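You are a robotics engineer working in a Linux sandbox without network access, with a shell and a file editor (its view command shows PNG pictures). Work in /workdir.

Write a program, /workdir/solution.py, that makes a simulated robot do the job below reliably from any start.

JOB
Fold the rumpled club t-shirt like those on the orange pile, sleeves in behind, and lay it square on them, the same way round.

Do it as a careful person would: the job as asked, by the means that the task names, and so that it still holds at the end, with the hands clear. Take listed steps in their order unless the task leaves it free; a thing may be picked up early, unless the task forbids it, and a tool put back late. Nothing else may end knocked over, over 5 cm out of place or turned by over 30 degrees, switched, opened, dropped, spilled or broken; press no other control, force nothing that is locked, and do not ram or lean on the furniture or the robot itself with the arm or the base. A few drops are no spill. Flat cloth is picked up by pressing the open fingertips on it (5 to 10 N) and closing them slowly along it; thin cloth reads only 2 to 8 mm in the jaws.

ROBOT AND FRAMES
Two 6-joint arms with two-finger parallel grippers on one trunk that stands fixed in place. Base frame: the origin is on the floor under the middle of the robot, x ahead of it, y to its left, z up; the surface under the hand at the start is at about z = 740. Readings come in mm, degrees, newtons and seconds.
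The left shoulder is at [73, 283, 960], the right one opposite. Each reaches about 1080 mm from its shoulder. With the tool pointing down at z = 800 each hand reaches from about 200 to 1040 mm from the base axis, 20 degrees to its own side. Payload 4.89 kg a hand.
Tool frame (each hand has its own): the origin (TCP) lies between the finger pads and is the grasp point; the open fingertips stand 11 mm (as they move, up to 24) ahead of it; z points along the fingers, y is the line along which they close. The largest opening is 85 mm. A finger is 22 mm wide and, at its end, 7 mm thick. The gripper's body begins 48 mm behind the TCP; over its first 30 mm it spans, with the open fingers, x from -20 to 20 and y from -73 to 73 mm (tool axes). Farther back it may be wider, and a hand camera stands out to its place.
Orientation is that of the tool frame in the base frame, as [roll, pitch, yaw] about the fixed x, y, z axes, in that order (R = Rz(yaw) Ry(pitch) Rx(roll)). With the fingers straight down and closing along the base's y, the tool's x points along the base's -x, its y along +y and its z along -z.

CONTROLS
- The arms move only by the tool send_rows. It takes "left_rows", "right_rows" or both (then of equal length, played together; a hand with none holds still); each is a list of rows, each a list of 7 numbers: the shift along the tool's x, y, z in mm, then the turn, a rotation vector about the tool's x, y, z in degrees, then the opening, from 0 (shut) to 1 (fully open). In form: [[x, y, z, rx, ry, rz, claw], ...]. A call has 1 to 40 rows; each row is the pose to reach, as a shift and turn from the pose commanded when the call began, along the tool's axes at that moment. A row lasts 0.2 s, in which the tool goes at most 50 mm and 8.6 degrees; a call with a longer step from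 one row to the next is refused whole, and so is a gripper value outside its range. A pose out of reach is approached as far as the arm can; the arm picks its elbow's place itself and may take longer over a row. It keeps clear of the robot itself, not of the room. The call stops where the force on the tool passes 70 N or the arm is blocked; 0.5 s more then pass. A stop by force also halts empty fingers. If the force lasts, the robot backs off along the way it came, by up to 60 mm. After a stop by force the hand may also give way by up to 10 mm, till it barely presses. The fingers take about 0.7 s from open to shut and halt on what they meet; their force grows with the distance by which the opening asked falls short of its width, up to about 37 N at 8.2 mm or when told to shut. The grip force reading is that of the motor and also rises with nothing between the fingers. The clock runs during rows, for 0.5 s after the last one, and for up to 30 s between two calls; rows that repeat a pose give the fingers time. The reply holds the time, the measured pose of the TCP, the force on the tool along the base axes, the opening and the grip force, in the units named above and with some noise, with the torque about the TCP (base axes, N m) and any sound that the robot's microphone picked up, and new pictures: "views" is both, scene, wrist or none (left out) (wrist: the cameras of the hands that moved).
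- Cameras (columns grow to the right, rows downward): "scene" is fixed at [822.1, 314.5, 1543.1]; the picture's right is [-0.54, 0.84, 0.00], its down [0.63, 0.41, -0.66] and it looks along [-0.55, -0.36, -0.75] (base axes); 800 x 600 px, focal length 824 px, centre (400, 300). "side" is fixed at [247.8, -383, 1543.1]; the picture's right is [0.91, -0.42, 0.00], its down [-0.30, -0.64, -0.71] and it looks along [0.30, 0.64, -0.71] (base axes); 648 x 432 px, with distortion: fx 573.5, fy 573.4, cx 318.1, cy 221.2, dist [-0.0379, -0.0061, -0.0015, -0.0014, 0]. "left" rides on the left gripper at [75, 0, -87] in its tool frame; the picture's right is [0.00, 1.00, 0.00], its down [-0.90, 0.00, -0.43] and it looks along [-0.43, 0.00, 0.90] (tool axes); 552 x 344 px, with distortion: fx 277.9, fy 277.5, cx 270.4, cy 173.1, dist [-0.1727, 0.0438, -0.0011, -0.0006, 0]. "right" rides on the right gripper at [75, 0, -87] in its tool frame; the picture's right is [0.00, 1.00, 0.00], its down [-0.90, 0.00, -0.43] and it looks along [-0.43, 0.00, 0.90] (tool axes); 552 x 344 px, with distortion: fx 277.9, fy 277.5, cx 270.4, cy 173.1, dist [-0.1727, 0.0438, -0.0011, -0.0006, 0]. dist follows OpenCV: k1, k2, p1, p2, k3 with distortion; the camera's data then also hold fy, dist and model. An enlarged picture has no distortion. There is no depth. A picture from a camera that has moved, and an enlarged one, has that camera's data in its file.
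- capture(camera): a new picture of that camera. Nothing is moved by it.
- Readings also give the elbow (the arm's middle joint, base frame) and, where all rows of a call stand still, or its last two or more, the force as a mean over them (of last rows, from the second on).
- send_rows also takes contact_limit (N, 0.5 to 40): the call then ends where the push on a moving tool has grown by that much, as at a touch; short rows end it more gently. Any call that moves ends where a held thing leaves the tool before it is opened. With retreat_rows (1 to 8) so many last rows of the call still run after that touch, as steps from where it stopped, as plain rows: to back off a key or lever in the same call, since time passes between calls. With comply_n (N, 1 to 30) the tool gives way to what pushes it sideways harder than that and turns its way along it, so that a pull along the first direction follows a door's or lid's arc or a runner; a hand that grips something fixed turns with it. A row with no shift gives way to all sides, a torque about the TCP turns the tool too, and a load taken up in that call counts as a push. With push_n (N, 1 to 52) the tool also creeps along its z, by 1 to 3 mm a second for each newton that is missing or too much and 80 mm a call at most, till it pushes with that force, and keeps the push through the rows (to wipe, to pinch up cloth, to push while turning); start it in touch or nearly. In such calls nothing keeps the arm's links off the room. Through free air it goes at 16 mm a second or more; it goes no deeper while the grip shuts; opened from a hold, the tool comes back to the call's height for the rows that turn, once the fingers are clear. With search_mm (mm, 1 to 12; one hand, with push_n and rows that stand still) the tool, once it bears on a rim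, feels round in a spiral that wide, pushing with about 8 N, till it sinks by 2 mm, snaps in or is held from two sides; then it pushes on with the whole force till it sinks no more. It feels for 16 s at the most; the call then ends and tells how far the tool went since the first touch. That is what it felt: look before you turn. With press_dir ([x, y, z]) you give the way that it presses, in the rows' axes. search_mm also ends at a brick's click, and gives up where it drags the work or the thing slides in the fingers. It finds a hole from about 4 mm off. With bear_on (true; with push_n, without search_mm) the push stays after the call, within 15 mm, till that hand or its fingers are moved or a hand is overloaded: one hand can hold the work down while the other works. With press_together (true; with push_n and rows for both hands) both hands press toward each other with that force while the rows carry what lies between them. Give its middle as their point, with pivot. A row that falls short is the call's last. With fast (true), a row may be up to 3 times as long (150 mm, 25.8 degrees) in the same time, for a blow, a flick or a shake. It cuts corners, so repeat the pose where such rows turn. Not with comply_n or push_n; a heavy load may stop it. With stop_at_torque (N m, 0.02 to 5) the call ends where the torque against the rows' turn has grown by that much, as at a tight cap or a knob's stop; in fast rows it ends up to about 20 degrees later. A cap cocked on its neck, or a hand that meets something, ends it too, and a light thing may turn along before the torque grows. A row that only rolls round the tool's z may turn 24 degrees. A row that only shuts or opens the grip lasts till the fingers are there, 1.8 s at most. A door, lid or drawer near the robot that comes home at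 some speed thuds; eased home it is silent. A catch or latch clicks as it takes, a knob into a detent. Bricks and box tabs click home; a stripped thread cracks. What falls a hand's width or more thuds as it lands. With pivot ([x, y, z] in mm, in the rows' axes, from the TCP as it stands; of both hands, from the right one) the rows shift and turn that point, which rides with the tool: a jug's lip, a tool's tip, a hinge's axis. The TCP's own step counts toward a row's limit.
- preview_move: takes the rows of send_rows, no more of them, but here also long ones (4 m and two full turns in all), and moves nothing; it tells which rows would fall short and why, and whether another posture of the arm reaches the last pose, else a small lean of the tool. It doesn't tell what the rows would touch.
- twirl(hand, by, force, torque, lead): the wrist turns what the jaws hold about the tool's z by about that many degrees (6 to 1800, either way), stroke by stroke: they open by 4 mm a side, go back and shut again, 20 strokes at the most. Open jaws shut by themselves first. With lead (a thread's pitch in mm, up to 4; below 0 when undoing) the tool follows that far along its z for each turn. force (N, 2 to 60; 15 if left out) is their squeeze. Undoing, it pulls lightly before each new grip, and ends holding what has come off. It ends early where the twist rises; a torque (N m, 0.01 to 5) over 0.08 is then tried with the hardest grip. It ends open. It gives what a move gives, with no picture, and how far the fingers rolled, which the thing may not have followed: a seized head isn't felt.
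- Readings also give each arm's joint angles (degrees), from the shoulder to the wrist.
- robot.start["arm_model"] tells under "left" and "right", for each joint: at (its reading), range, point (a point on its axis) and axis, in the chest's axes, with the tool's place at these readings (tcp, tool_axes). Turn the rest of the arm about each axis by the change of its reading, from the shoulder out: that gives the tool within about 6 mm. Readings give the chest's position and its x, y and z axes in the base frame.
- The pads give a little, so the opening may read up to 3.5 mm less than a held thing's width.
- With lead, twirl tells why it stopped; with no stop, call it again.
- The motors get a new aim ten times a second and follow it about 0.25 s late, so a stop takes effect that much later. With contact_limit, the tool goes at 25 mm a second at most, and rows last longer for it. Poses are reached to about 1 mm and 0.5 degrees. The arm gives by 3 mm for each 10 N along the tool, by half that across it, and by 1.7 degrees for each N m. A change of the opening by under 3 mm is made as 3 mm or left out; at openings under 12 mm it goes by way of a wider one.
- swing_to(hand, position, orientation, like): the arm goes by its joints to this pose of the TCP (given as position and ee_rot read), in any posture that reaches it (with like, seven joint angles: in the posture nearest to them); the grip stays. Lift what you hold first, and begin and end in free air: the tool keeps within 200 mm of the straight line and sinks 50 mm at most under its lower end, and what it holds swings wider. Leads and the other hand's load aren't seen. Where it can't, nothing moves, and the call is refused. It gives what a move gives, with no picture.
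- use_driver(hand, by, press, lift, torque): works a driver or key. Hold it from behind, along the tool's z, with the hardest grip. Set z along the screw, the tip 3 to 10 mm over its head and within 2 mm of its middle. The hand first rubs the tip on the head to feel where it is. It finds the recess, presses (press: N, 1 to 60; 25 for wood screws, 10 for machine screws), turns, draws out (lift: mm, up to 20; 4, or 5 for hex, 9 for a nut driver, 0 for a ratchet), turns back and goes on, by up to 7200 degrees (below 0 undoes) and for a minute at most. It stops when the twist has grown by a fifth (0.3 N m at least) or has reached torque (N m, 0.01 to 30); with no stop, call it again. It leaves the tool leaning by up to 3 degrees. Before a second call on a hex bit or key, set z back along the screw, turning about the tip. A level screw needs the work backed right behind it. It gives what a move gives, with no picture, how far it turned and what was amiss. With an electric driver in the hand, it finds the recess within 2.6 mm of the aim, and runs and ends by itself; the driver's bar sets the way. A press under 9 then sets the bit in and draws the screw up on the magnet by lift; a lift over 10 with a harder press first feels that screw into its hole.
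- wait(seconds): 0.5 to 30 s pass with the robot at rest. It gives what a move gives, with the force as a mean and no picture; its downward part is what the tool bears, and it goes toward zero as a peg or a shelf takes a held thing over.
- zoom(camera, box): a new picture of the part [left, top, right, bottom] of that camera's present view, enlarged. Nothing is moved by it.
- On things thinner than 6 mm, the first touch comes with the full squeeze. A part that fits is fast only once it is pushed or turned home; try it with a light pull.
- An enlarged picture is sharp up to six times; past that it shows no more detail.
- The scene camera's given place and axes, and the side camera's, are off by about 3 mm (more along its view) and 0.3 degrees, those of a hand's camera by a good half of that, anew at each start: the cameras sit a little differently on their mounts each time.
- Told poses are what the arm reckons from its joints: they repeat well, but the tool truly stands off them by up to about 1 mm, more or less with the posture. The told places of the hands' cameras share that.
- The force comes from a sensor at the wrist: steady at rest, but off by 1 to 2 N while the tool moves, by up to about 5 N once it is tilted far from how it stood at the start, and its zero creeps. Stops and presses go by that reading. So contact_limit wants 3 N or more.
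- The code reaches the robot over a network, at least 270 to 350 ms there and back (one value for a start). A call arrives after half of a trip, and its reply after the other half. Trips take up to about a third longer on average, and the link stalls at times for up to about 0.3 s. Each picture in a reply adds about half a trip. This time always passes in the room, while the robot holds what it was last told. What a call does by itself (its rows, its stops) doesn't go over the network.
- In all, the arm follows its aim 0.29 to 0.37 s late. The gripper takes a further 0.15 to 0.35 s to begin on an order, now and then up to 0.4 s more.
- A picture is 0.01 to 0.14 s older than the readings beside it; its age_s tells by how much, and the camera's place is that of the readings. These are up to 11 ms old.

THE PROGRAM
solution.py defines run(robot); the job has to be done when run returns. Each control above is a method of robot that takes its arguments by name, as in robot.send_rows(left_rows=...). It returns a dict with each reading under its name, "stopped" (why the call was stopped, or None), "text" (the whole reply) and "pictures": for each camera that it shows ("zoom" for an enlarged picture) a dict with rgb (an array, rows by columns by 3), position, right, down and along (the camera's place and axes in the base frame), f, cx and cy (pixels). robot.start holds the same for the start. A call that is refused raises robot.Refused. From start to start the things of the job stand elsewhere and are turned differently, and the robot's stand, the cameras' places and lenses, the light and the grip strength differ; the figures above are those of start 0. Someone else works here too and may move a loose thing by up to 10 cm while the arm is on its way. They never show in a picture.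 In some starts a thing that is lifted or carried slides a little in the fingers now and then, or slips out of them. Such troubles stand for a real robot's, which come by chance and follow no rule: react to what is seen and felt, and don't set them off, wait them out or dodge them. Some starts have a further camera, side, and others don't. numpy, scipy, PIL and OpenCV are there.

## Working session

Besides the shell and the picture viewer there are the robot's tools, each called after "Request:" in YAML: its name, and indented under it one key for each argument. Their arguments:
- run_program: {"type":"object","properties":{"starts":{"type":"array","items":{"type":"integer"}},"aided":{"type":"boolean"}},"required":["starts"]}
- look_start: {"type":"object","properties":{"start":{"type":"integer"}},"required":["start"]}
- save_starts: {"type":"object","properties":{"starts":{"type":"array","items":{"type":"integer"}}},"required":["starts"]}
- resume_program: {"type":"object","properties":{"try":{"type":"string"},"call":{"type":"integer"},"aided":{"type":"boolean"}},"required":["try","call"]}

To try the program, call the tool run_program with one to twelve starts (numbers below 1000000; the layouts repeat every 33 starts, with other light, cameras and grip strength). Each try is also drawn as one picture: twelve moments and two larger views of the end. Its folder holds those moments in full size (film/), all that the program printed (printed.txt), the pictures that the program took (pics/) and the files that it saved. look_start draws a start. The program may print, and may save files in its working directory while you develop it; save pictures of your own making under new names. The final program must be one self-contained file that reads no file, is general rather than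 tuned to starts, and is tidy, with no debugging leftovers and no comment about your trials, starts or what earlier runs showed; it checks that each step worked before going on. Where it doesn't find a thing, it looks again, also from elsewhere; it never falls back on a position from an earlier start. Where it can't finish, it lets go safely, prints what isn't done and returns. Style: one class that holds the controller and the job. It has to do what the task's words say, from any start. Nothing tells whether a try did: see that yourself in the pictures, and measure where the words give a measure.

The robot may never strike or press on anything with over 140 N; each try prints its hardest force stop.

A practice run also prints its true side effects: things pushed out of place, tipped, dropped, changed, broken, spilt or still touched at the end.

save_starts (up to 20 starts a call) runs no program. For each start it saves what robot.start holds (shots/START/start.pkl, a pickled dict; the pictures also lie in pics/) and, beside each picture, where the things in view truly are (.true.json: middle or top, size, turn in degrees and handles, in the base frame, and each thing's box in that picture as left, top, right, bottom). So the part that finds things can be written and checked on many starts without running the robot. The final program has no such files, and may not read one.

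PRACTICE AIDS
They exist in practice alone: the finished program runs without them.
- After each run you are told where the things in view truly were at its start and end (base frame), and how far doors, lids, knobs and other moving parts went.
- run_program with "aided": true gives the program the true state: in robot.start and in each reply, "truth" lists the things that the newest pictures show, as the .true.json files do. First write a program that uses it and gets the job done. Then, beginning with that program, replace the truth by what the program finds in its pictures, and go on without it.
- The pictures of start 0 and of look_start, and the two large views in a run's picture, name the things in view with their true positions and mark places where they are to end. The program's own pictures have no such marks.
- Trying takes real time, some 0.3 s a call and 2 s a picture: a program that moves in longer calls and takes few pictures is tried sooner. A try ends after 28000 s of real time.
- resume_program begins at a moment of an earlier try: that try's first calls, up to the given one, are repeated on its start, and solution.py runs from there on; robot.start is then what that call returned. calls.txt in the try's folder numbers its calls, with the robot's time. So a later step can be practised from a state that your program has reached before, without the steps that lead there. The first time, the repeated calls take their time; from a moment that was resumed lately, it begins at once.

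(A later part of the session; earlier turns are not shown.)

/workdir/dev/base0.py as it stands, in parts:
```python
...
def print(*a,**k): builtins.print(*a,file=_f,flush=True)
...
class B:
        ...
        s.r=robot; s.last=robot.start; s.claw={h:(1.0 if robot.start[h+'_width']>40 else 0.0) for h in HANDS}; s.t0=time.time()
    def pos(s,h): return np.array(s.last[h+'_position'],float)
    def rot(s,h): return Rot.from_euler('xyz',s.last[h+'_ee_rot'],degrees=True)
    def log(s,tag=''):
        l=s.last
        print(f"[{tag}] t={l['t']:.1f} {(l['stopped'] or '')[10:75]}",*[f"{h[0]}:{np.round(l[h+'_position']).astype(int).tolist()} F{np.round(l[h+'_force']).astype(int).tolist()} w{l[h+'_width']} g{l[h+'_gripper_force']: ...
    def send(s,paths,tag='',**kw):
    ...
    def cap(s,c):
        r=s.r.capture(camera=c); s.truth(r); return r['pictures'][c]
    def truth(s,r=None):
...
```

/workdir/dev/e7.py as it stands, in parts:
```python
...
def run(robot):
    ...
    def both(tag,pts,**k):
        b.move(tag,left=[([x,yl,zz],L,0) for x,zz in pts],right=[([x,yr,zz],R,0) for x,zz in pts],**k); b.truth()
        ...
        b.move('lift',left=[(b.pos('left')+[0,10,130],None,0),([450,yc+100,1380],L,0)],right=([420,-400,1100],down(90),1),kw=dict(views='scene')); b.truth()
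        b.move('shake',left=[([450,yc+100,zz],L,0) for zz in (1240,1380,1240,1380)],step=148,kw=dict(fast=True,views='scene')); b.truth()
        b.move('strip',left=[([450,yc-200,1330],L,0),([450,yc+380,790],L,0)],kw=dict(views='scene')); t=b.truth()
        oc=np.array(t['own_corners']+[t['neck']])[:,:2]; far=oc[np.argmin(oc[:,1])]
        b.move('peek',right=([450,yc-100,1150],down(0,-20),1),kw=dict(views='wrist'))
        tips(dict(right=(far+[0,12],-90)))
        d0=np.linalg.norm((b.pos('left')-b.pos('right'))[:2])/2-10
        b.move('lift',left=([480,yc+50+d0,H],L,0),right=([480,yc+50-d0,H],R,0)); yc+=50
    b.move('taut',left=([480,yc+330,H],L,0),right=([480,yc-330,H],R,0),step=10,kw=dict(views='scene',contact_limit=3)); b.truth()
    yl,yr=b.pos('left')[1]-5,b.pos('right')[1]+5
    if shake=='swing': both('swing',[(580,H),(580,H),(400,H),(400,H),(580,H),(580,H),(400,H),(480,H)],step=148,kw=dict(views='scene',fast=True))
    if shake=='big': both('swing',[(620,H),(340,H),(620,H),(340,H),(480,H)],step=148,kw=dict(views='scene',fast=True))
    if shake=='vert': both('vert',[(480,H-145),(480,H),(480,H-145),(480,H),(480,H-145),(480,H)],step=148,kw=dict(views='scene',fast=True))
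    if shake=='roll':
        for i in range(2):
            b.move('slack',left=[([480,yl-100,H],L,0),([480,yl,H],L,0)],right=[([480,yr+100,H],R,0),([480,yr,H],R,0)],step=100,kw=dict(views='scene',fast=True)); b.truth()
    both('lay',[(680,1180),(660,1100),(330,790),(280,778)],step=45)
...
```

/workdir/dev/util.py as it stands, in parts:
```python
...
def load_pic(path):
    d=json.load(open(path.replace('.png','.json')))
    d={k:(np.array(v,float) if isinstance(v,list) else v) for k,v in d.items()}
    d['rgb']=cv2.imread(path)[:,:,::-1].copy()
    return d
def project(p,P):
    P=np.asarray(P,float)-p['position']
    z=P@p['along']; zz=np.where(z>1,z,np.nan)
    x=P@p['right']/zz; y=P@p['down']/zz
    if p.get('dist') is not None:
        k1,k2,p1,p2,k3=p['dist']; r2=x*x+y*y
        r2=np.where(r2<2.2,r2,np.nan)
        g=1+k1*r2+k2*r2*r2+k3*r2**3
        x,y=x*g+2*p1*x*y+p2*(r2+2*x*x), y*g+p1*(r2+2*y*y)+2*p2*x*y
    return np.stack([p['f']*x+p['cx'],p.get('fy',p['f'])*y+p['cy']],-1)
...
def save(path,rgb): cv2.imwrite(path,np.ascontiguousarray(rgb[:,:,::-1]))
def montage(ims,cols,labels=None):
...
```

View /workdir/pics/a.png

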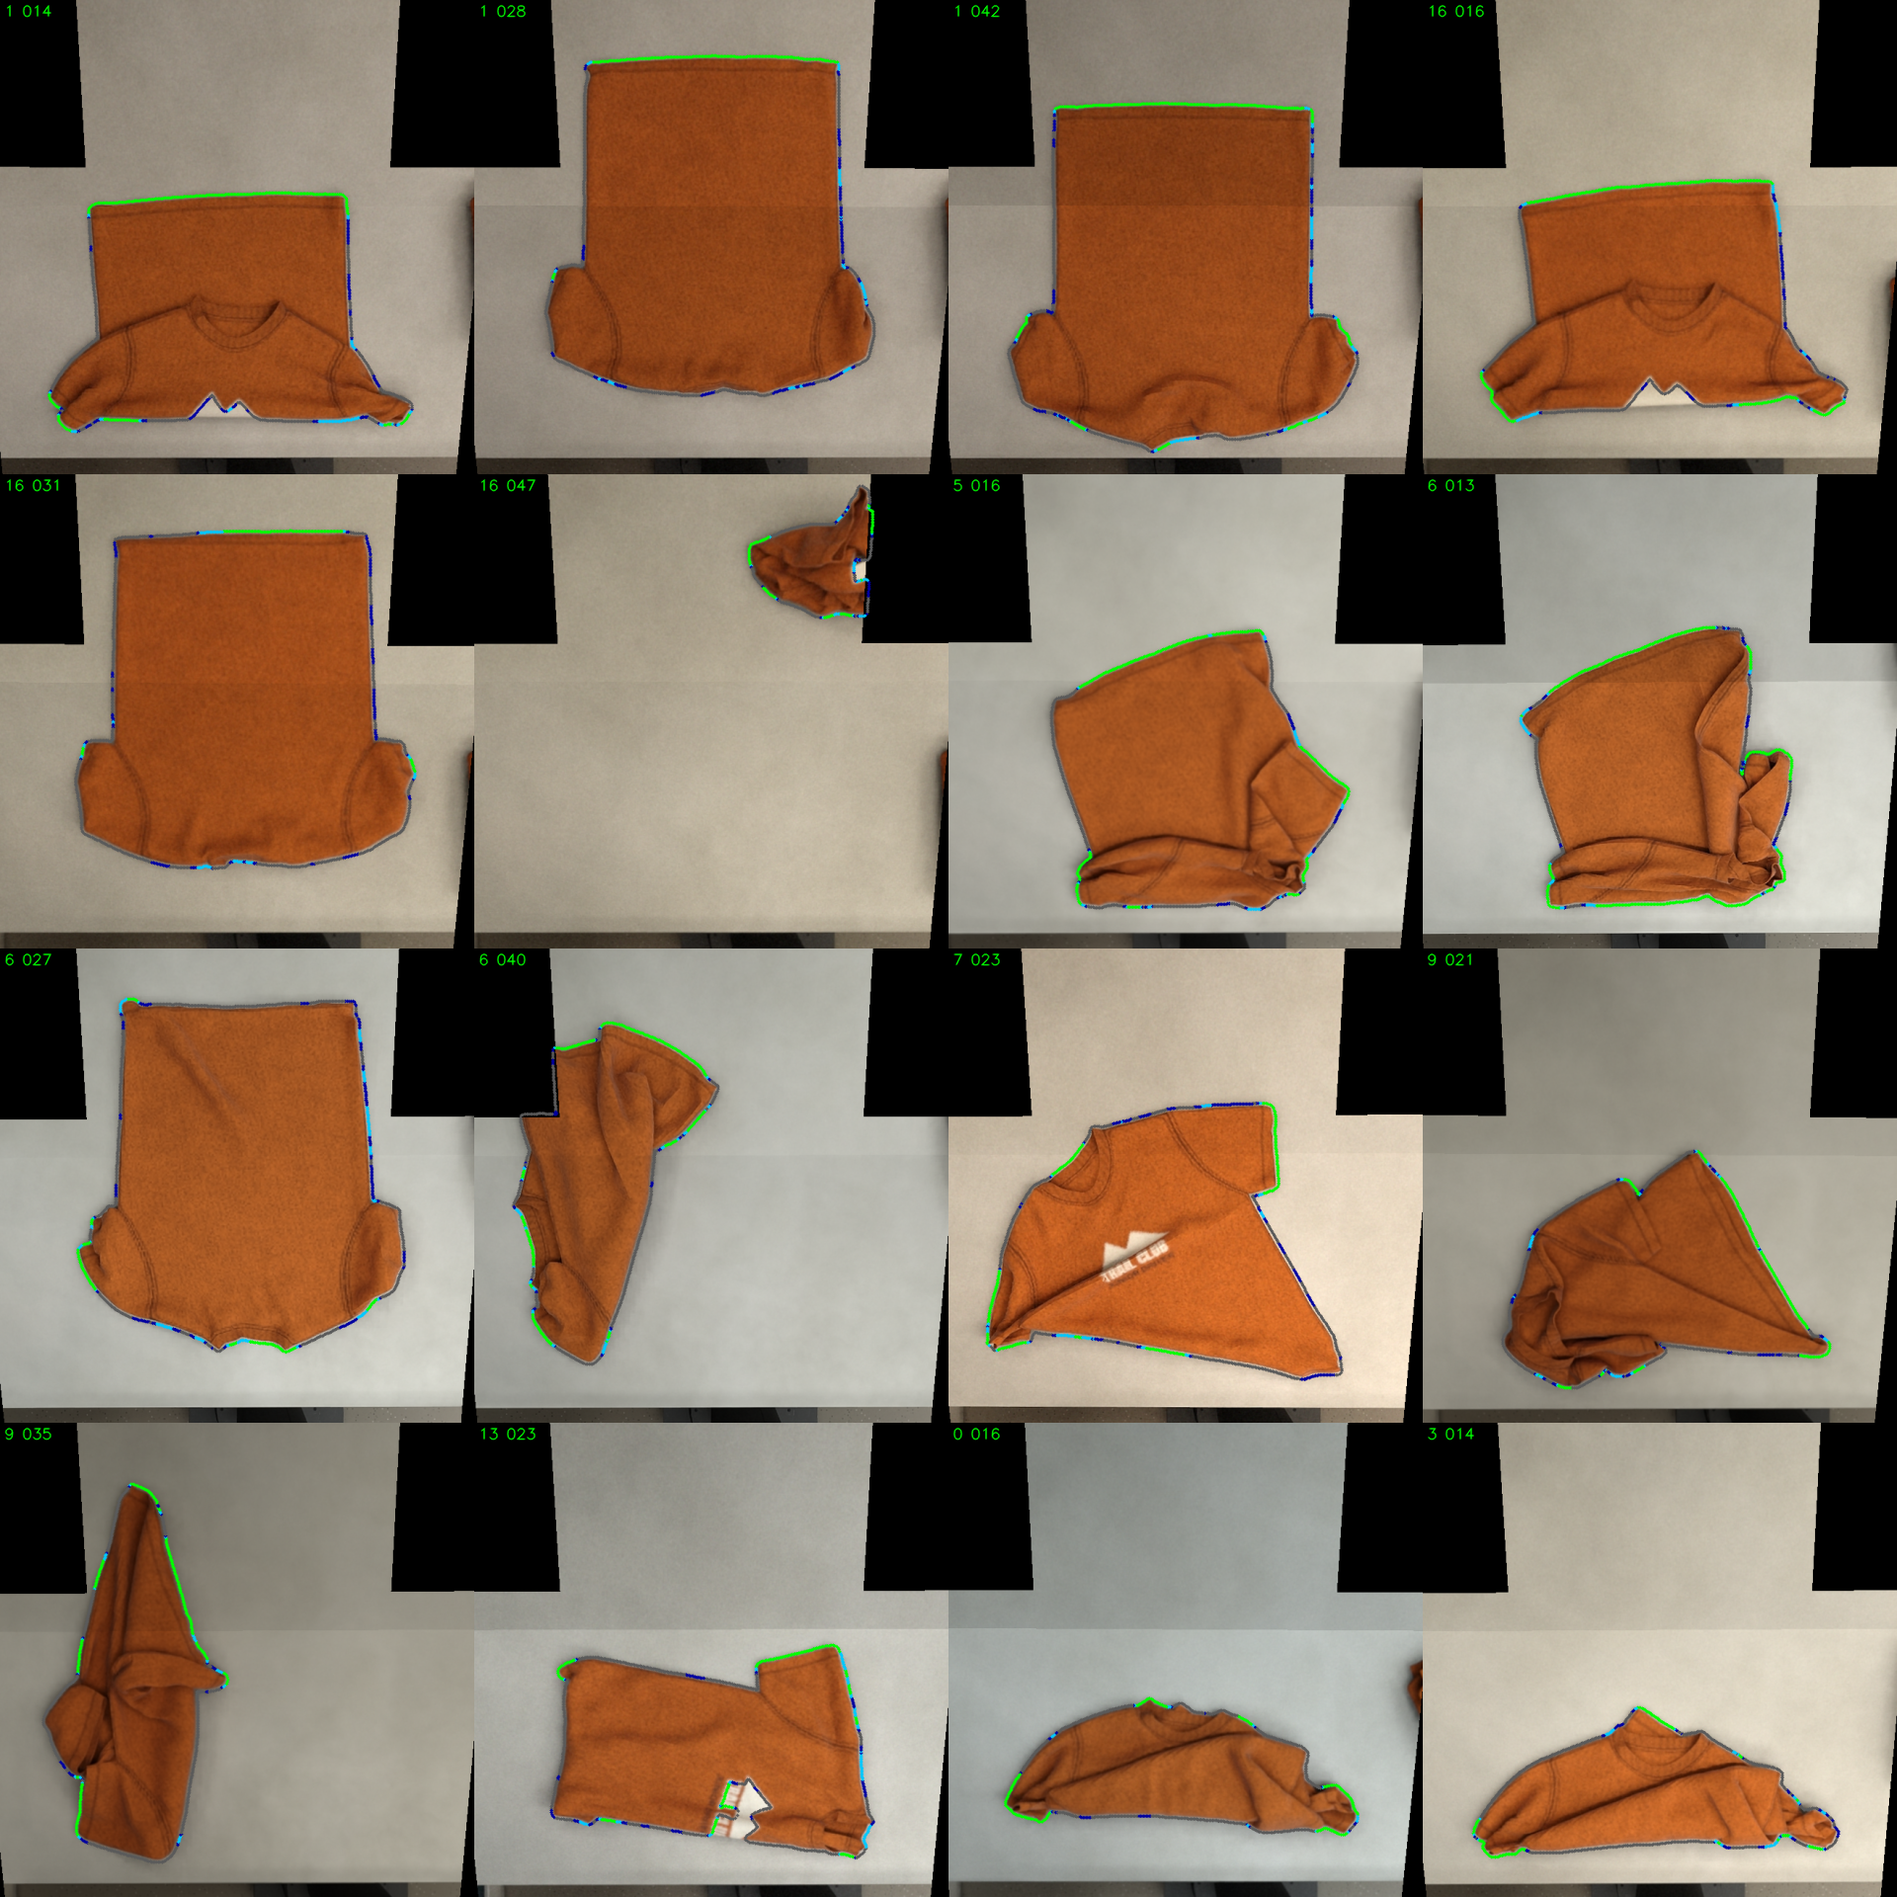

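```bash
mkdir -p /workdir/dev && cd /workdir/dev && cat > main.py <<'E'
"""Folds the rumpled t-shirt like those on the pile and lays it square on them.

Points and directions on the table are complex numbers, x + iy, in mm. A pose
is the array [x, y, z of the shut fingertips, yaw, lean x, lean y, opening]; the
lean is the way, and the angle in degrees, by which the hand is off the vertical.
"""
from types import SimpleNamespace

import cv2
import numpy as np
from scipy.ndimage import gaussian_filter1d, map_coordinates, maximum_filter1d
from scipy.spatial.transform import Rotation

HANDS = {"left": 1, "right": -1}
POINTING_DOWN = Rotation.from_euler("y", 180, degrees=True)
TABLE = 740.0
TRAVEL = 900.0           # height at which empty hands pass over everything
HANG = 1320.0            # height at which the shirt hangs clear of the table
OPEN = 85.0
TIP = 24.0               # TCP to the shut fingertips
WRIST = 266.0            # shut fingertips to the wrist
WRIST_ASIDE, WRIST_AHEAD = 134.0, 100.0
ARM_RANGE = (105.0, 798.0)
MOST_LEAN = 35.0
HEM, LENGTH, SPAN = 335.0, 487.0, 540.0   # the shirt when it lies flat
TIME_LIMIT = 1300.0


def turn(degrees):
    return np.exp(1j * np.radians(degrees))


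def heading(direction):
    return np.degrees(np.angle(direction))


def unit(direction):
    return direction / abs(direction)


def make_pose(point, z, yaw, lean=0j, opening=0.0):
    return np.array([point.real, point.imag, z, yaw, lean.real, lean.imag, opening])


def point_of(pose):
    return pose[..., 0] + 1j * pose[..., 1]


def lean_of(pose):
    return pose[..., 4] + 1j * pose[..., 5]


class ShirtFolder:
    """The two arms' controller, the seeing, and the job.

    A step that goes wrong raises RuntimeError; the job then puts the cloth down,
    looks at it afresh and goes on from whatever state it is in.
    """

    def __init__(self, robot):
        self.robot = robot
        self.reading = robot.start
        chest = np.array(robot.start["chest position"], float)
        self.shoulder = {h: chest + robot.start["arm_model"][h]["point"][0] for h in HANDS}
        self.opening = {h: min(OPEN, robot.start[h + "_width"]) for h in HANDS}
        self.empty_width = dict.fromkeys(HANDS, 0.0)
        self.rng = np.random.default_rng(0)
        self.lead, self.aid = HANDS     # the hand on the shirt's side, the hand on the pile's side
        self.pile = None
        self.pile_top = TABLE + 40
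        self.near_edge = self.side_edge = None
        self.whereabouts = None         # middle of the shirt, as last seen or laid
        self.frame = None               # hem's middle and way to the collar, once it lay flat
        self.tries = dict.fromkeys(("toss", "hem", "flap", "stack"), 0)

    # ------------------------------------------------------------------ arms

    @staticmethod
    def tool(poses):
        """TCP positions and rotations of an array of poses."""
        zero = np.zeros(len(poses))
        rotation = (Rotation.from_rotvec(np.c_[-poses[:, 5], poses[:, 4], zero], degrees=True)
                    * Rotation.from_rotvec(np.c_[zero, zero, poses[:, 3]], degrees=True) * POINTING_DOWN)
        return poses[:, :3] - rotation.apply([0, 0, TIP]), rotation

    def from_base(self, hand, point):
        return point - complex(*self.shoulder[hand][:2])

    def wrist_yaw(self, hand, point, yaw):
        """The yaw, give or take whole turns, that the wrist can take at this point."""
        ahead = heading(self.from_base(hand, point))
        return ahead + heading(turn(yaw - ahead))

    def pose(self, hand):
        """The hand's pose as it is read."""
        rotation = Rotation.from_euler("xyz", self.reading[hand + "_ee_rot"], degrees=True)
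        up = rotation.apply([0, 0, -1])
        tip = np.array(self.reading[hand + "_position"]) - TIP * up
        lean = turn(heading(complex(*up[:2]))) * np.degrees(np.arccos(min(up[2], 1.0)))
        upright = Rotation.from_rotvec([lean.imag, -lean.real, 0], degrees=True) * rotation
        yaw = (upright * POINTING_DOWN.inv()).as_rotvec(degrees=True)[2]
        point = point_of(tip)
        return make_pose(point, tip[2], self.wrist_yaw(hand, point, yaw), lean, self.opening[hand])

    def leaned(self, hand, poses, way=None):
        """The poses, each with the least added lean that brings it in reach; else None."""
        poses = np.array(poses, float, ndmin=2)
        offset = self.from_base(hand, point_of(poses))[:, None]
        extra = np.array(sorted(np.arange(-60, 60.5, 0.5), key=abs))
        lean = lean_of(poses)[:, None] + extra * (unit(offset) if way is None else way)
        angle = np.radians(abs(lean))
        up = np.sin(angle) * turn(heading(lean))
        wrist = offset + WRIST * up
        out = np.sqrt(np.maximum(abs(wrist) ** 2 - WRIST_ASIDE ** 2, 0))
        plane = wrist / (out - 1j * HANDS[hand] * WRIST_ASIDE)
        tilt = np.arctan2((up * plane.conj()).real, np.cos(angle))
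        out = out - WRIST_AHEAD * np.cos(tilt)
        height = poses[:, 2:3] - self.shoulder[hand][2] + WRIST * np.cos(angle) + WRIST_AHEAD * np.sin(tilt)
        stretch = np.hypot(out, height)
        good = (out > ARM_RANGE[0]) & (stretch > 170) & (stretch < ARM_RANGE[1]) & (abs(lean) <= MOST_LEAN)
        if not good.any(axis=1).all():
            return None
        lean = lean[np.arange(len(poses)), good.argmax(axis=1)]
        poses[:, 4], poses[:, 5] = lean.real, lean.imag
        return poses

    def reaches(self, paths):
        return all(self.leaned(hand, path) is not None for hand, path in paths.items())

    def rows_along(self, paths, step, swing):
        """One pose a row for each hand, along straight legs through the paths' poses."""
        last = {hand: self.pose(hand) for hand in paths}
        rows = {hand: [last[hand]] for hand in paths}
        for goals in zip(*paths.values()):
            fine, cost = {}, np.full(40, 1e-6)
            for hand, goal in zip(paths, goals):
                leg = self.leaned(hand, np.linspace(last[hand], goal, 41)[1:])
                if leg is None:
                    raise RuntimeError(f"the {hand} hand cannot reach {np.round(goal[:3])}")
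                fine[hand], last[hand] = np.vstack([rows[hand][-1], leg]), goal
                position, rotation = self.tool(fine[hand])
                cost = np.max([cost, np.linalg.norm(np.diff(position, axis=0), axis=1) / step,
                               np.degrees((rotation[:-1].inv() * rotation[1:]).magnitude()) / swing], axis=0)
            spent = np.r_[0, np.cumsum(cost)]
            marks = np.linspace(0, spent[-1], int(np.ceil(spent[-1])) + 1)[1:]
            for hand in paths:
                rows[hand].extend(np.transpose([np.interp(marks, spent, column) for column in fine[hand].T]))
        return {hand: np.array(poses[1:]) for hand, poses in rows.items()}

    def play(self, rows, **options):
        """Sends poses as rows and checks that the hands got there."""
        for first in range(0, len(next(iter(rows.values()))), 40):
            call, ends = {}, {}
            for hand, poses in rows.items():
                poses = np.array(poses[first:first + 40])
                position, rotation = self.tool(poses)
                origin, axes = self.tool(self.pose(hand)[None])
                back = axes[0].inv()
                call[hand + "_rows"] = np.c_[back.apply(position - origin), (back * rotation).as_rotvec(degrees=True),
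                                             np.clip(poses[:, 6] / OPEN, 0, 1)].tolist()
                ends[hand] = poses[-1]
            self.reading = self.robot.send_rows(**call, **options)
            self.opening.update({hand: end[6] for hand, end in ends.items()})
            stopped = self.reading["stopped"]
            if stopped and "contact_limit" in options and "left the tool" not in stopped:
                return
            if stopped:
                raise RuntimeError(stopped)
            for hand, end in ends.items():
                if np.linalg.norm(self.pose(hand)[:3] - end[:3]) > (40 if "push_n" in options else 16):
                    raise RuntimeError(f"the {hand} hand fell short")

    def move(self, paths, step=46.0, **options):
        """Moves the hands together, each through its list of poses."""
        self.play(self.rows_along(paths, step, 22.0 if options.get("fast") else 7.8), **options)

    def shifted(self, hand, shift=0j, rise=0.0, opening=None):
        pose = self.pose(hand)
        pose[:3] += shift.real, shift.imag, rise
        if opening is not None:
            pose[6] = opening
        return pose

    # ----------------------------------------------------------------- grips

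    def holds(self, hand):
        return self.opening[hand] == 0 and self.reading[hand + "_width"] > self.empty_width[hand] + 0.3

    def check_hold(self, hands):
        for hand in hands:
            if not self.holds(hand):
                raise RuntimeError(f"the {hand} hand holds no cloth")

    @staticmethod
    def grip(spot, sweep, width=40.0, lean=None, surface=TABLE):
        """A pinch: one finger stands at the spot, the other sweeps the cloth up to it."""
        return SimpleNamespace(spot=spot, sweep=sweep, width=width, surface=surface,
                               lean=-3 * sweep if lean is None else lean)

    def stance(self, hand, grip, camera_way=None):
        """The pose with the open fingertips pressed on the grip's place; None if out of reach."""
        if camera_way is None:
            camera_way = -1 + 0.6j * HANDS[hand]
        ahead = heading(self.from_base(hand, grip.spot))
        yaws = [self.wrist_yaw(hand, grip.spot, heading(grip.sweep) + quarter) for quarter in (90, -90)]
        yaw = min((y for y in yaws if abs(y - ahead) < 155), key=lambda y: (turn(y) / camera_way).real)
        pose = make_pose(grip.spot - grip.sweep * grip.width / 2, grip.surface, yaw, grip.lean, grip.width)
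        poses = self.leaned(hand, [pose, pose + make_pose(grip.sweep * grip.width / 2, 25, 0)], 1j * grip.sweep)
        if poses is None:
            return None
        pose[4:6] = max(poses[:, 4:6], key=np.linalg.norm)
        rotation = self.tool(pose[None])[1][0]
        finger = 57.15 * np.sqrt(1 - (grip.width / 114.3 - 0.092) ** 2) - 32.4 - TIP
        tips = rotation.apply([[x, y * (grip.width / 2 + 7), finger] for x in (-11, 11) for y in (-1, 1)])
        pose[2] -= tips[:, 2].min() + 1
        return pose

    def stances(self, grips):
        """A stance for each hand, with the cameras turned apart; None if one is out of reach."""
        middle = np.mean([grip.spot for grip in grips.values()])
        apart = len(grips) == 2 and abs(grips["left"].spot - middle) < 160
        stances = {hand: self.stance(hand, grip, grip.spot - middle if apart else None)
                   for hand, grip in grips.items()}
        return None if any(stance is None for stance in stances.values()) else stances

    def pinch(self, grips):
        """Pinches the cloth up with one hand or both."""
        stances = self.stances(grips)
        if stances is None:
            raise RuntimeError("the cloth is out of reach")

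        def above(height):
            return {hand: [stance + make_pose(0j, height, 0)] for hand, stance in stances.items()}

        idle = {hand: [self.parked(hand)] for hand in HANDS if hand not in grips}
        self.move({**above(TRAVEL - TABLE), **idle})
        self.move({hand: above(50)[hand] + above(28)[hand] + above(10)[hand] + above(0)[hand] for hand in grips})
        closing = {}
        for hand, grip in grips.items():
            widths = np.r_[np.linspace(grip.width, 12, int(grip.width / 6))[1:], 0, 0, 0]
            ways = np.minimum(np.arange(len(widths)) * 6.0, grip.width) / 2
            closing[hand] = [self.shifted(hand, grip.sweep * way, 0, width) for way, width in zip(ways, widths)]
        self.play(closing, push_n=6)
        loose = [hand for hand in grips if self.reading[hand + "_gripper_force"] < 12]
        if loose:
            self.play({hand: [self.shifted(hand, opening=3.2), self.shifted(hand, opening=0)] for hand in loose})
        self.check_hold(grips)

    def let_go(self, ways, opening=32.0):
        """Opens the hands and lifts each off, brushing the freed edge along its way."""
        self.play({hand: [self.shifted(hand, 0j, 3, opening)] * 4 for hand in ways})
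        paths = {}
        for hand, way in ways.items():
            off = self.shifted(hand, 35 * way, 40)
            paths[hand] = [off, make_pose(point_of(off), max(TRAVEL, off[2]), off[3], 0j, opening)]
        self.move(paths)

    def parked(self, hand):
        return make_pose(complex(*self.shoulder[hand][:2]) + 380, 1050, 0, 0j, OPEN)

    # ---------------------------------------------------------------- seeing

    def viewpoint(self, hand, point, height):
        """A pose from which the hand's camera looks down on the point, or toward it."""
        while True:
            pose = make_pose(point + 30, height, 0, 14 + 0j, OPEN)
            if self.reaches({hand: [pose]}):
                return pose
            point = point + 25 * unit(point_of(self.parked(hand)) - point)

    def chart(self, hand, middle, z, region=None, half=520):
        """A map of the plane z at 1 mm a pixel, drawn from the hand's camera.

        With a region (points round it), that part is drawn from enlarged pictures.
        """
        lens = self.robot.start["pictures"][hand]
        rows, columns = lens["rgb"].shape[:2]
        corner = middle - half * (1 + 1j)
        view = SimpleNamespace(corner=corner, image=np.zeros((2 * half, 2 * half, 3), np.uint8),
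                               seen=np.zeros((2 * half, 2 * half), bool))

        def draw(box):
            picture = self.robot.zoom(camera=hand, box=[int(v) for v in box])["pictures"]["zoom"]
            axes = np.array([picture["right"], picture["down"], picture["along"]], float)
            view.eye = np.array(picture["position"], float)
            plane = np.c_[[0, 1, 0], [1, 0, 0], np.array([corner.real, corner.imag, z]) - view.eye]
            to_picture = np.array([[picture["f"], 0, picture["cx"]], [0, picture["f"], picture["cy"]], [0, 0, 1]])
            down, across = np.indices(picture["rgb"].shape[:2])
            down, across = (down - picture["cy"]) / picture["f"], (across - picture["cx"]) / picture["f"]
            past_fingers = ((down < 0.1) | (abs(across) < 0.32)) & (down < 0.5)
            layers = cv2.warpPerspective(np.dstack([picture["rgb"], 255 * past_fingers]).astype(np.uint8),
                                         to_picture @ axes @ plane, view.seen.shape,
                                         flags=cv2.INTER_LINEAR | cv2.WARP_INVERSE_MAP)
            fresh = layers[..., 3] == 255
            view.image[fresh], view.seen[fresh] = layers[..., :3][fresh], True
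            return axes

        axes = draw([0, 0, columns, rows])
        if region is not None:
            rays = (np.c_[region.real, region.imag, np.full(len(region), z)] - view.eye) @ axes.T
            rays = rays[:, :2] / rays[:, 2:]
            pixels = lens["f"] * rays * (1 + lens["dist"][0] * np.minimum((rays ** 2).sum(1), 1))[:, None]
            pixels += lens["cx"], lens["cy"]
            low, high = pixels.min(axis=0) - 12, pixels.max(axis=0) + 12
            size = np.array([columns, rows]) / 2.6
            counts = np.ceil((high - low) / (0.94 * size)).astype(int)
            for index in np.ndindex(*counts):
                start = low + (high - low) * (np.array(index) + 0.5) / counts - size / 2
                start = np.clip(start, 0, [columns, rows] - size)
                draw([*start, *(start + size)])
        red, green, blue = cv2.split(cv2.GaussianBlur(view.image.astype(np.float32), (0, 0), 1))
        view.orange = (blue < 0.45 * red) & (green < 0.72 * red) & (red > 30)
        return view

    @staticmethod
    def sample(view, layer, points):
        points = points - view.corner
        return map_coordinates(layer.astype(np.float32), [points.real, points.imag], order=1)

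    def garments(self, view):
        """The orange patches of a map, largest first, each with its outline and its print."""
        solid = cv2.morphologyEx(view.orange.astype(np.uint8), cv2.MORPH_OPEN, np.ones((5, 5), np.uint8))
        contours = cv2.findContours(solid, cv2.RETR_EXTERNAL, cv2.CHAIN_APPROX_NONE)[0]
        unseen = cv2.dilate((~view.seen).astype(np.uint8), np.ones((9, 9), np.uint8), borderValue=1)
        found = []
        for contour in sorted(contours, key=cv2.contourArea, reverse=True):
            if cv2.contourArea(contour) < 4000:
                break
            mask = cv2.drawContours(np.zeros_like(solid), [contour], -1, 1, cv2.FILLED) > 0
            red, green, _ = np.median(view.image[mask], axis=0)
            if green > 0.6 * red:
                continue
            white = np.argwhere(mask & ~view.orange & (view.image[..., 1] > 1.5 * green))
            line = gaussian_filter1d(contour[:, 0, ::-1].astype(float), 2, axis=0, mode="wrap")
            line = point_of(np.vstack([line, line[:1]])) + view.corner
            run = np.r_[0, np.cumsum(abs(np.diff(line)))]
            line = np.interp(np.arange(0, run[-1], 2), run, line)
            if (line.conj() * np.roll(line, -1)).imag.sum() < 0:
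                line = line[::-1]
            found.append(SimpleNamespace(
                view=view, mask=mask, area=mask.sum(), outline=line, whole=not unseen[mask].any(),
                middle=complex(line.real.min() + line.real.max(), line.imag.min() + line.imag.max()) / 2,
                inward=1j * unit(np.roll(line, -6) - np.roll(line, 6) + 1e-9),
                logo=point_of(white.mean(axis=0)) + view.corner if len(white) > 600 else None))
        return found

    @staticmethod
    def edge(points, stations):
        """How far the outline goes along its second axis, at stations along its first."""
        near = abs(points.real - np.reshape(stations, (-1, 1))) < 2.5
        return np.where(near, points.imag, -1e3).max(axis=1)

    def fit_box(self, outline, axis):
        """Middle, axis, length and width of a folded garment that lies about along the axis."""
        middle = outline.mean()
        for _ in range(3):
            local = (outline - middle) / axis
            stations = np.linspace(0.7 * local.real.min(), 0.7 * local.real.max(), 25)
            left, right = self.edge(local, stations), -self.edge(local.conj(), stations)
            slope, offset = np.polyfit(stations, (left + right) / 2, 1)
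            width = np.median(left - right)
            across = np.linspace(-0.35, 0.35, 25) * width
            front = np.percentile(self.edge(1j * local, across), 75)
            back = -np.percentile(self.edge(-1j * local, across), 75)
            middle, axis = middle + axis * complex((front + back) / 2, offset), axis * unit(1 + 1j * slope)
        local = (outline - middle) / axis
        return SimpleNamespace(middle=middle, axis=axis, length=front - back, width=width,
                               sticks_out=max(abs(local.real).max() - (front - back) / 2,
                                              abs(local.imag).max() - width / 2))

    def as_packet(self, garment):
        """The garment's box, its axis toward the collar, if it is folded with the print up."""
        if garment.logo is None or not garment.whole or not 38000 < garment.area < 72000:
            return None
        angle = cv2.minAreaRect(np.c_[garment.outline.real, garment.outline.imag].astype(np.float32))[2]
        axes = turn(angle + np.arange(0, 360, 90))
        box = self.fit_box(garment.outline, axes[((garment.outline.mean() - garment.logo) / axes).real.argmax()])
        box.logo = garment.logo
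        return box if garment.area > 0.88 * box.length * box.width and box.sticks_out < 30 else None

    @staticmethod
    def rim(box, margin=0.0):
        """Points round a box."""
        corners = np.array([1 + 1j, -1 + 1j, -1 - 1j, 1 - 1j, 1 + 1j])
        points = np.interp(np.linspace(0, 4, 41), np.arange(5), corners)
        return box.middle + box.axis * (points.real * (box.length / 2 + margin)
                                        + 1j * points.imag * (box.width / 2 + margin))

    def see_pile(self, hand, middle):
        """The pile's box from where the hand stands, if it shows whole and bare."""
        region = middle + 175 * turn(np.arange(0, 360, 45))
        boxes = map(self.as_packet, self.garments(self.chart(hand, middle, self.pile_top, region, 330)))
        return min(filter(None, boxes), key=lambda box: abs(box.middle - middle), default=None)

    def see_shirt(self, region=None):
        """The shirt on the table from where the leading hand stands, or None."""
        view = self.chart(self.lead, self.whereabouts, TABLE + 6, region)
        foot, eye = self.rim(self.pile, 10), point_of(view.eye)
        top = eye + (foot - eye) * (view.eye[2] - TABLE) / (view.eye[2] - self.pile_top)
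        pile = np.r_[foot, top] - view.corner
        hidden = cv2.fillConvexPoly(np.zeros(view.seen.shape, np.uint8),
                                    cv2.convexHull(np.c_[pile.imag, pile.real].astype(np.int32)), 1)
        view.orange &= hidden == 0
        shirts = [g for g in self.garments(view) if g.middle.real > self.near_edge - 30]
        return shirts[0] if shirts and shirts[0].area > 9000 else None

    def look(self):
        """Raises both cameras, finds the pile anew and returns the shirt, or None."""
        elsewhere = [self.place() + LENGTH / 2 + shift for shift in (0, 250j, -150j, 200)]
        shirt = None
        for attempt in range(6):
            side = HANDS[self.lead]
            over_shirt = self.viewpoint(self.lead, self.whereabouts, 1265)
            apart = max(0.0, 330 - side * (over_shirt[1] - self.pile.middle.imag))
            self.move({self.lead: [over_shirt],
                       self.aid: [self.viewpoint(self.aid, self.pile.middle - 1j * side * apart, 1130)]})
            if attempt == 0:
                pile = self.see_pile(self.aid, self.pile.middle)
                if pile and abs(pile.length - self.pile.length) + abs(pile.width - self.pile.width) < 20:
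                    self.pile = pile
            shirt = self.see_shirt()
            if shirt is None and not elsewhere:
                return None
            if shirt is None:
                self.whereabouts = elsewhere.pop(0)
                continue
            centred = abs(shirt.middle - self.whereabouts) < (90 if shirt.whole else 20)
            self.whereabouts = shirt.middle
            if centred:
                break
        return shirt and self.see_shirt(shirt.outline)

    def table_edge(self, view, start, way, band):
        """How far the table's top goes from the start, along the way."""
        stations = np.arange(0, 760, 3.0)
        points = start + way * (stations[:, None] + 1j * band)
        covered = cv2.dilate((view.orange | ~view.seen).astype(np.uint8), np.ones((41, 41), np.uint8))
        bare = self.sample(view, covered == 0, points) > 0.99
        colour = np.log(np.dstack([self.sample(view, cv2.blur(view.image[..., c], (3, 3)), points)
                                   for c in range(3)]) + 5)
        reached = 0.0
        for i in range(2, len(stations) - 2):
            usable = bare[i - 2] & bare[i + 2]
            if usable.sum() >= 8:
                reached = stations[i]
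                if abs(np.median((colour[i + 2] - colour[i - 2])[usable], axis=0)).max() > 0.06:
                    return reached + 6
        return reached

    def survey(self):
        """Finds the pile, its height, the shirt and the table's edges."""
        self.play({hand: [self.shifted(hand, opening=0)] for hand in HANDS})
        self.empty_width = {hand: self.reading[hand + "_width"] for hand in HANDS}
        for spot in (470 + 260j, 640 + 200j, 470 + 480j, 700 + 380j):
            spots = {"left": spot, "right": spot.conjugate()}
            self.move({hand: [self.viewpoint(hand, spots[hand], 1275)] for hand in HANDS})
            seen = [g for hand in HANDS for g in self.garments(self.chart(hand, spots[hand] + 100, self.pile_top))]
            printed = [g for g in seen if g.logo is not None]
            if not printed:
                continue
            pile = max(printed, key=lambda g: (self.as_packet(g) is not None, g.area))
            others = [g for g in seen if abs(g.middle - pile.middle) > 170 and g.middle.real > 200]
            if others:
                self.whereabouts = max(others, key=lambda g: g.area).middle
                self.lead, self.aid = sorted(HANDS, key=lambda h: HANDS[h] * (pile.middle - self.whereabouts).imag)
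                if self.measure_pile(pile.middle):
                    break
        else:
            raise RuntimeError("the pile and the shirt were not both found")
        side = HANDS[self.lead]
        self.move({self.lead: [self.viewpoint(self.lead, 470 + 1j * (self.whereabouts.imag + side * 150), 1275)],
                   self.aid: [self.parked(self.aid)]})
        view = self.chart(self.lead, self.whereabouts, TABLE, half=800)
        band = np.arange(-200, 200, 8.0)
        self.near_edge = self.whereabouts.real - self.table_edge(view, self.whereabouts, -1, band)
        start = complex(self.near_edge + 230, self.whereabouts.imag)
        self.side_edge = start.imag + side * self.table_edge(view, start, 1j * side, band)

    def measure_pile(self, middle):
        """Looks at the pile from two places; the print's shift between them gives its height."""
        sights = []
        for shift in (-140, 0):
            self.move({self.aid: [self.viewpoint(self.aid, middle + shift, 1130)], self.lead: [self.parked(self.lead)]})
            garments = self.garments(view := self.chart(self.aid, middle, self.pile_top, middle + 120 * turn(
                np.arange(0, 360, 90)), 330))
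            sights += [(view.eye, g.logo) for g in garments if g.logo is not None and abs(g.logo - middle) < 150][:1]
        if len(sights) == 2:
            slopes = [(logo - point_of(eye)) / (eye[2] - self.pile_top) for eye, logo in sights]
            rise = ((sights[0][1] - sights[1][1]) / (slopes[0] - slopes[1])).real
            self.pile_top = float(np.clip(self.pile_top + rise, TABLE + 15, TABLE + 120))
        self.pile = self.see_pile(self.aid, middle)
        return self.pile is not None

    # ----------------------------------------------------- reading the cloth

    @staticmethod
    def corners(shirt, span=10):
        """Indices of the outline's convex corners, and how sharply it turns at each point."""
        line = shirt.outline
        bend = heading((np.roll(line, -span) - line) / (line - np.roll(line, span) + 1e-9))
        return np.flatnonzero((bend > 35) & (bend == maximum_filter1d(bend, 2 * span + 1, mode="wrap"))), bend

    def straight_edges(self, shirt):
        """Runs of the outline, from corner to corner, that could be the hem or much of it."""
        corners, count = self.corners(shirt)[0], len(shirt.outline)
        for first in corners:
            for last in corners:
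                run = (first + np.arange((last - first) % count + 1)) % count
                points = shirt.outline[run]
                chord = points[-1] - points[0]
                if 170 < abs(chord) < HEM + 35 and 2 * len(run) < 1.2 * abs(chord):
                    if abs(((points - points[0]) / unit(chord)).imag).max() < 50:
                        yield run

    def body(self, shirt, run):
        """The shirt's frame if the run is its hem and the body lies spread behind it."""
        first, last = shirt.outline[run[[0, -1]]]
        origin, axis = (first + last) / 2, 1j * unit(last - first)
        stations = np.arange(25, 235, 10.0)
        for _ in range(2):
            local = (shirt.outline - origin) / axis
            left, right = self.edge(local, stations), -self.edge(local.conj(), stations)
            if (left - right).min() < HEM - 45 or (left - right).max() > HEM + 45:
                return None
            slope, offset = np.polyfit(stations, (left + right) / 2, 1)
            hem = -self.edge(-1j * local, np.arange(-140, 141, 20.0))
            origin, axis = origin + axis * complex(np.median(hem), offset), axis * unit(1 + 1j * slope)
        local = (shirt.outline - origin) / axis
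        top = self.edge(1j * local, np.arange(-120, 121, 5.0))
        upper = local.imag[local.real > 0.55 * LENGTH]
        if len(upper) == 0 or local.real.min() < -40:
            return None
        neck = top[10:24].max(), top[25:39].max()
        return SimpleNamespace(origin=origin, axis=axis, run=run, length=np.mean(neck), flaw=max(
            (HEM - (left - right).min()) / 14, np.ptp(hem) / 22, (LENGTH - min(neck)) / 17,
            (LENGTH - 30 - min(top[3], top[-4])) / 22, (SPAN / 2 - min(upper.max(), -upper.min())) / 80))

    def stitched_edge(self, shirt):
        """The run of the outline with the hem's stitches along it and smooth cloth behind."""
        view = shirt.view
        shade = np.log(view.image[..., :2].sum(axis=2) + 5.0)
        points = shirt.outline[:, None] + shirt.inward[:, None] * np.arange(90)
        band = gaussian_filter1d(gaussian_filter1d(self.sample(view, shade, points), 5, axis=0, mode="wrap"), 0.8)
        groove = (np.minimum(band[:, 4:18], band[:, 14:28]) - band[:, 9:23]).max(axis=1)
        stitched = np.clip((groove - 0.015) / 0.03, 0, 1)
        smooth = np.clip(1.6 - abs(band[:, 36:] - band[:, 30:-6]).max(axis=1) / 0.16, 0, 1)

        def merit(run):
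            chord = abs(shirt.outline[run[0]] - shirt.outline[run[-1]])
            return stitched[run[8:-8]].mean() * (0.3 + 0.7 * smooth[run[12:-12]].mean()) * min(1, chord / 300)

        run = max(self.straight_edges(shirt), key=merit, default=None)
        return run if run is not None and merit(run) > 0.42 else None

    # ------------------------------------------------------------- spreading

    def place(self):
        """Where the collar goes so that the spread shirt, hem far, is on the table and off the pile."""
        side, x = HANDS[self.lead], max(self.near_edge + 35, 300)
        rim = self.rim(self.pile)
        room = np.where(rim.real < x + 260, SPAN / 2 + 40, HEM / 2 + 55)
        y = max(60, (side * rim.imag + room).max())
        return complex(x, side * min(y, side * self.side_edge - SPAN / 2))

    @staticmethod
    def abreast(stops, half, yaws):
        """Paths for two hands side by side, through stops of (middle, z, way ahead, lean ahead)."""
        return {hand: [make_pose(middle + 1j * HANDS[hand] * way * half, z, yaw + heading(way), lean * way)
                       for middle, z, way, lean in stops] for hand, yaw in yaws.items()}

    def held_pair(self):
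        """Middle, way ahead and half distance of the two hands, and their yaws against that way."""
        left, right = self.pose("left"), self.pose("right")
        across = point_of(left) - point_of(right)
        way = unit(across) / 1j
        return (point_of(left + right) / 2, way, abs(across) / 2,
                {"left": left[3] - heading(way), "right": right[3] - heading(way)})

    def hang_and_lay(self, length, widest, yaws=None, shake=False, sideways=False):
        """Lifts what both hands hold, pulls it taut, and lays it out along the table."""
        middle, held_way, half, held_yaws = self.held_pair()
        start, way = self.place(), 1 + 0j
        if sideways:
            way = -1j * HANDS[self.lead]
            start = start + 240 - way * (length - 230)
        lift = self.abreast([(middle, TABLE + 110, held_way, 0)], half, held_yaws)
        yaws = yaws or held_yaws
        hang = start + 70 * way
        up = self.abreast([(hang, HANG - 40, way, 0)], half, yaws)
        self.move({hand: lift[hand] + up[hand] for hand in HANDS})
        self.check_hold(HANDS)
        self.move(self.abreast([(hang, HANG - 40, way, 0)], max(half, widest / 2), yaws), contact_limit=3.5)
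        half = self.held_pair()[2] - 3
        if shake:
            self.move(self.abreast([(hang, HANG - drop, way, 0) for drop in (145, 0) * 3], half, yaws), 148, fast=True)
        while True:
            stops = [(start - 85 * way, TABLE + length + 50, way, 10), (start + 10 * way, TABLE + length - 35, way, 10),
                     (start + (length - 35) * way, TABLE + 30, way, 10), (start + length * way, TABLE + 12, way, 10)]
            paths = self.abreast(stops, half, yaws)
            if self.reaches(paths) or start.real < 300:
                break
            start -= 10
        self.move(paths)
        self.check_hold(HANDS)
        self.whereabouts = start + way * length / 2
        self.let_go(dict.fromkeys(HANDS, way))

    def tips(self, shirt):
        """Grips across the outline's outlying tips, each with its merit."""
        line, rim = shirt.outline, self.rim(self.pile)
        corners, bend = self.corners(shirt, 16)
        for index in corners:
            out = unit(line[index] - (line[index - 16] + line[(index + 16) % len(line)]) / 2)
            spot = line[index] - 20 * out
            if abs(spot - rim).min() > 45 and spot.real > self.near_edge + 35:
                sweep = 1j * out
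                yield (self.grip(spot + 26 * sweep, sweep, 52, 8 * out),
                       min(bend[index], 110) + 0.5 * abs(line[index] - line.mean()))

    def toss(self, shirt):
        """Opens a crumpled shirt by two of its tips, or draws it out by one."""
        chance = 0.3 if self.tries["toss"] else 0.0
        self.tries["toss"] += 1
        tips = [(grip, merit * self.rng.uniform(1 - chance, 1 + chance)) for grip, merit in self.tips(shirt)]
        pairs = []
        for left, left_merit in tips:
            for right, right_merit in tips:
                across = left.spot - 26 * left.sweep - right.spot + 26 * right.sweep
                grips = {"left": left, "right": right}
                if abs(across) > 172 and unit(across).imag > 0.25 and self.stances(grips):
                    pairs.append((left_merit + right_merit + 0.5 * abs(across), grips))
        if pairs:
            self.pinch(max(pairs, key=lambda pair: pair[0])[1])
            self.hang_and_lay(410, 580, {"left": -90, "right": 90}, shake=True)
            return
        for grip, _ in sorted(tips, key=lambda tip: -tip[1]):
            for hand in (self.lead, self.aid):
                if self.stance(hand, grip) is not None:
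                    self.pinch({hand: grip})
                    self.draw_out(hand)
                    return
        raise RuntimeError("no tip of the shirt is in reach")

    def draw_out(self, hand):
        """Lays what one hand holds out in a line across the free part of the table."""
        self.whereabouts = self.place() + 170
        way = 1j * HANDS[hand]
        now = self.pose(hand)
        self.move({hand: [make_pose(point_of(now), max(now[2], TABLE + 150), now[3]),
                          make_pose(self.whereabouts - 220 * way, TABLE + 480, now[3]),
                          make_pose(self.whereabouts + 220 * way, TABLE + 25, now[3])]})
        self.let_go({hand: way})

    def spread_by_hem(self, shirt, run, turn_over=None):
        """Takes the hem's corners and lays the shirt out; turn_over tells whether its face must change."""
        self.tries["hem"] += 1
        line = shirt.outline
        ends = []
        for corner, onward in ((line[run[0]], line[run[22]]), (line[run[-1]], line[run[-23]])):
            along = unit(onward - corner)
            ends.append((corner, along, along * (-1j if ends else 1j)))
        keeps_face = dict(zip(("right", "left"), ends))
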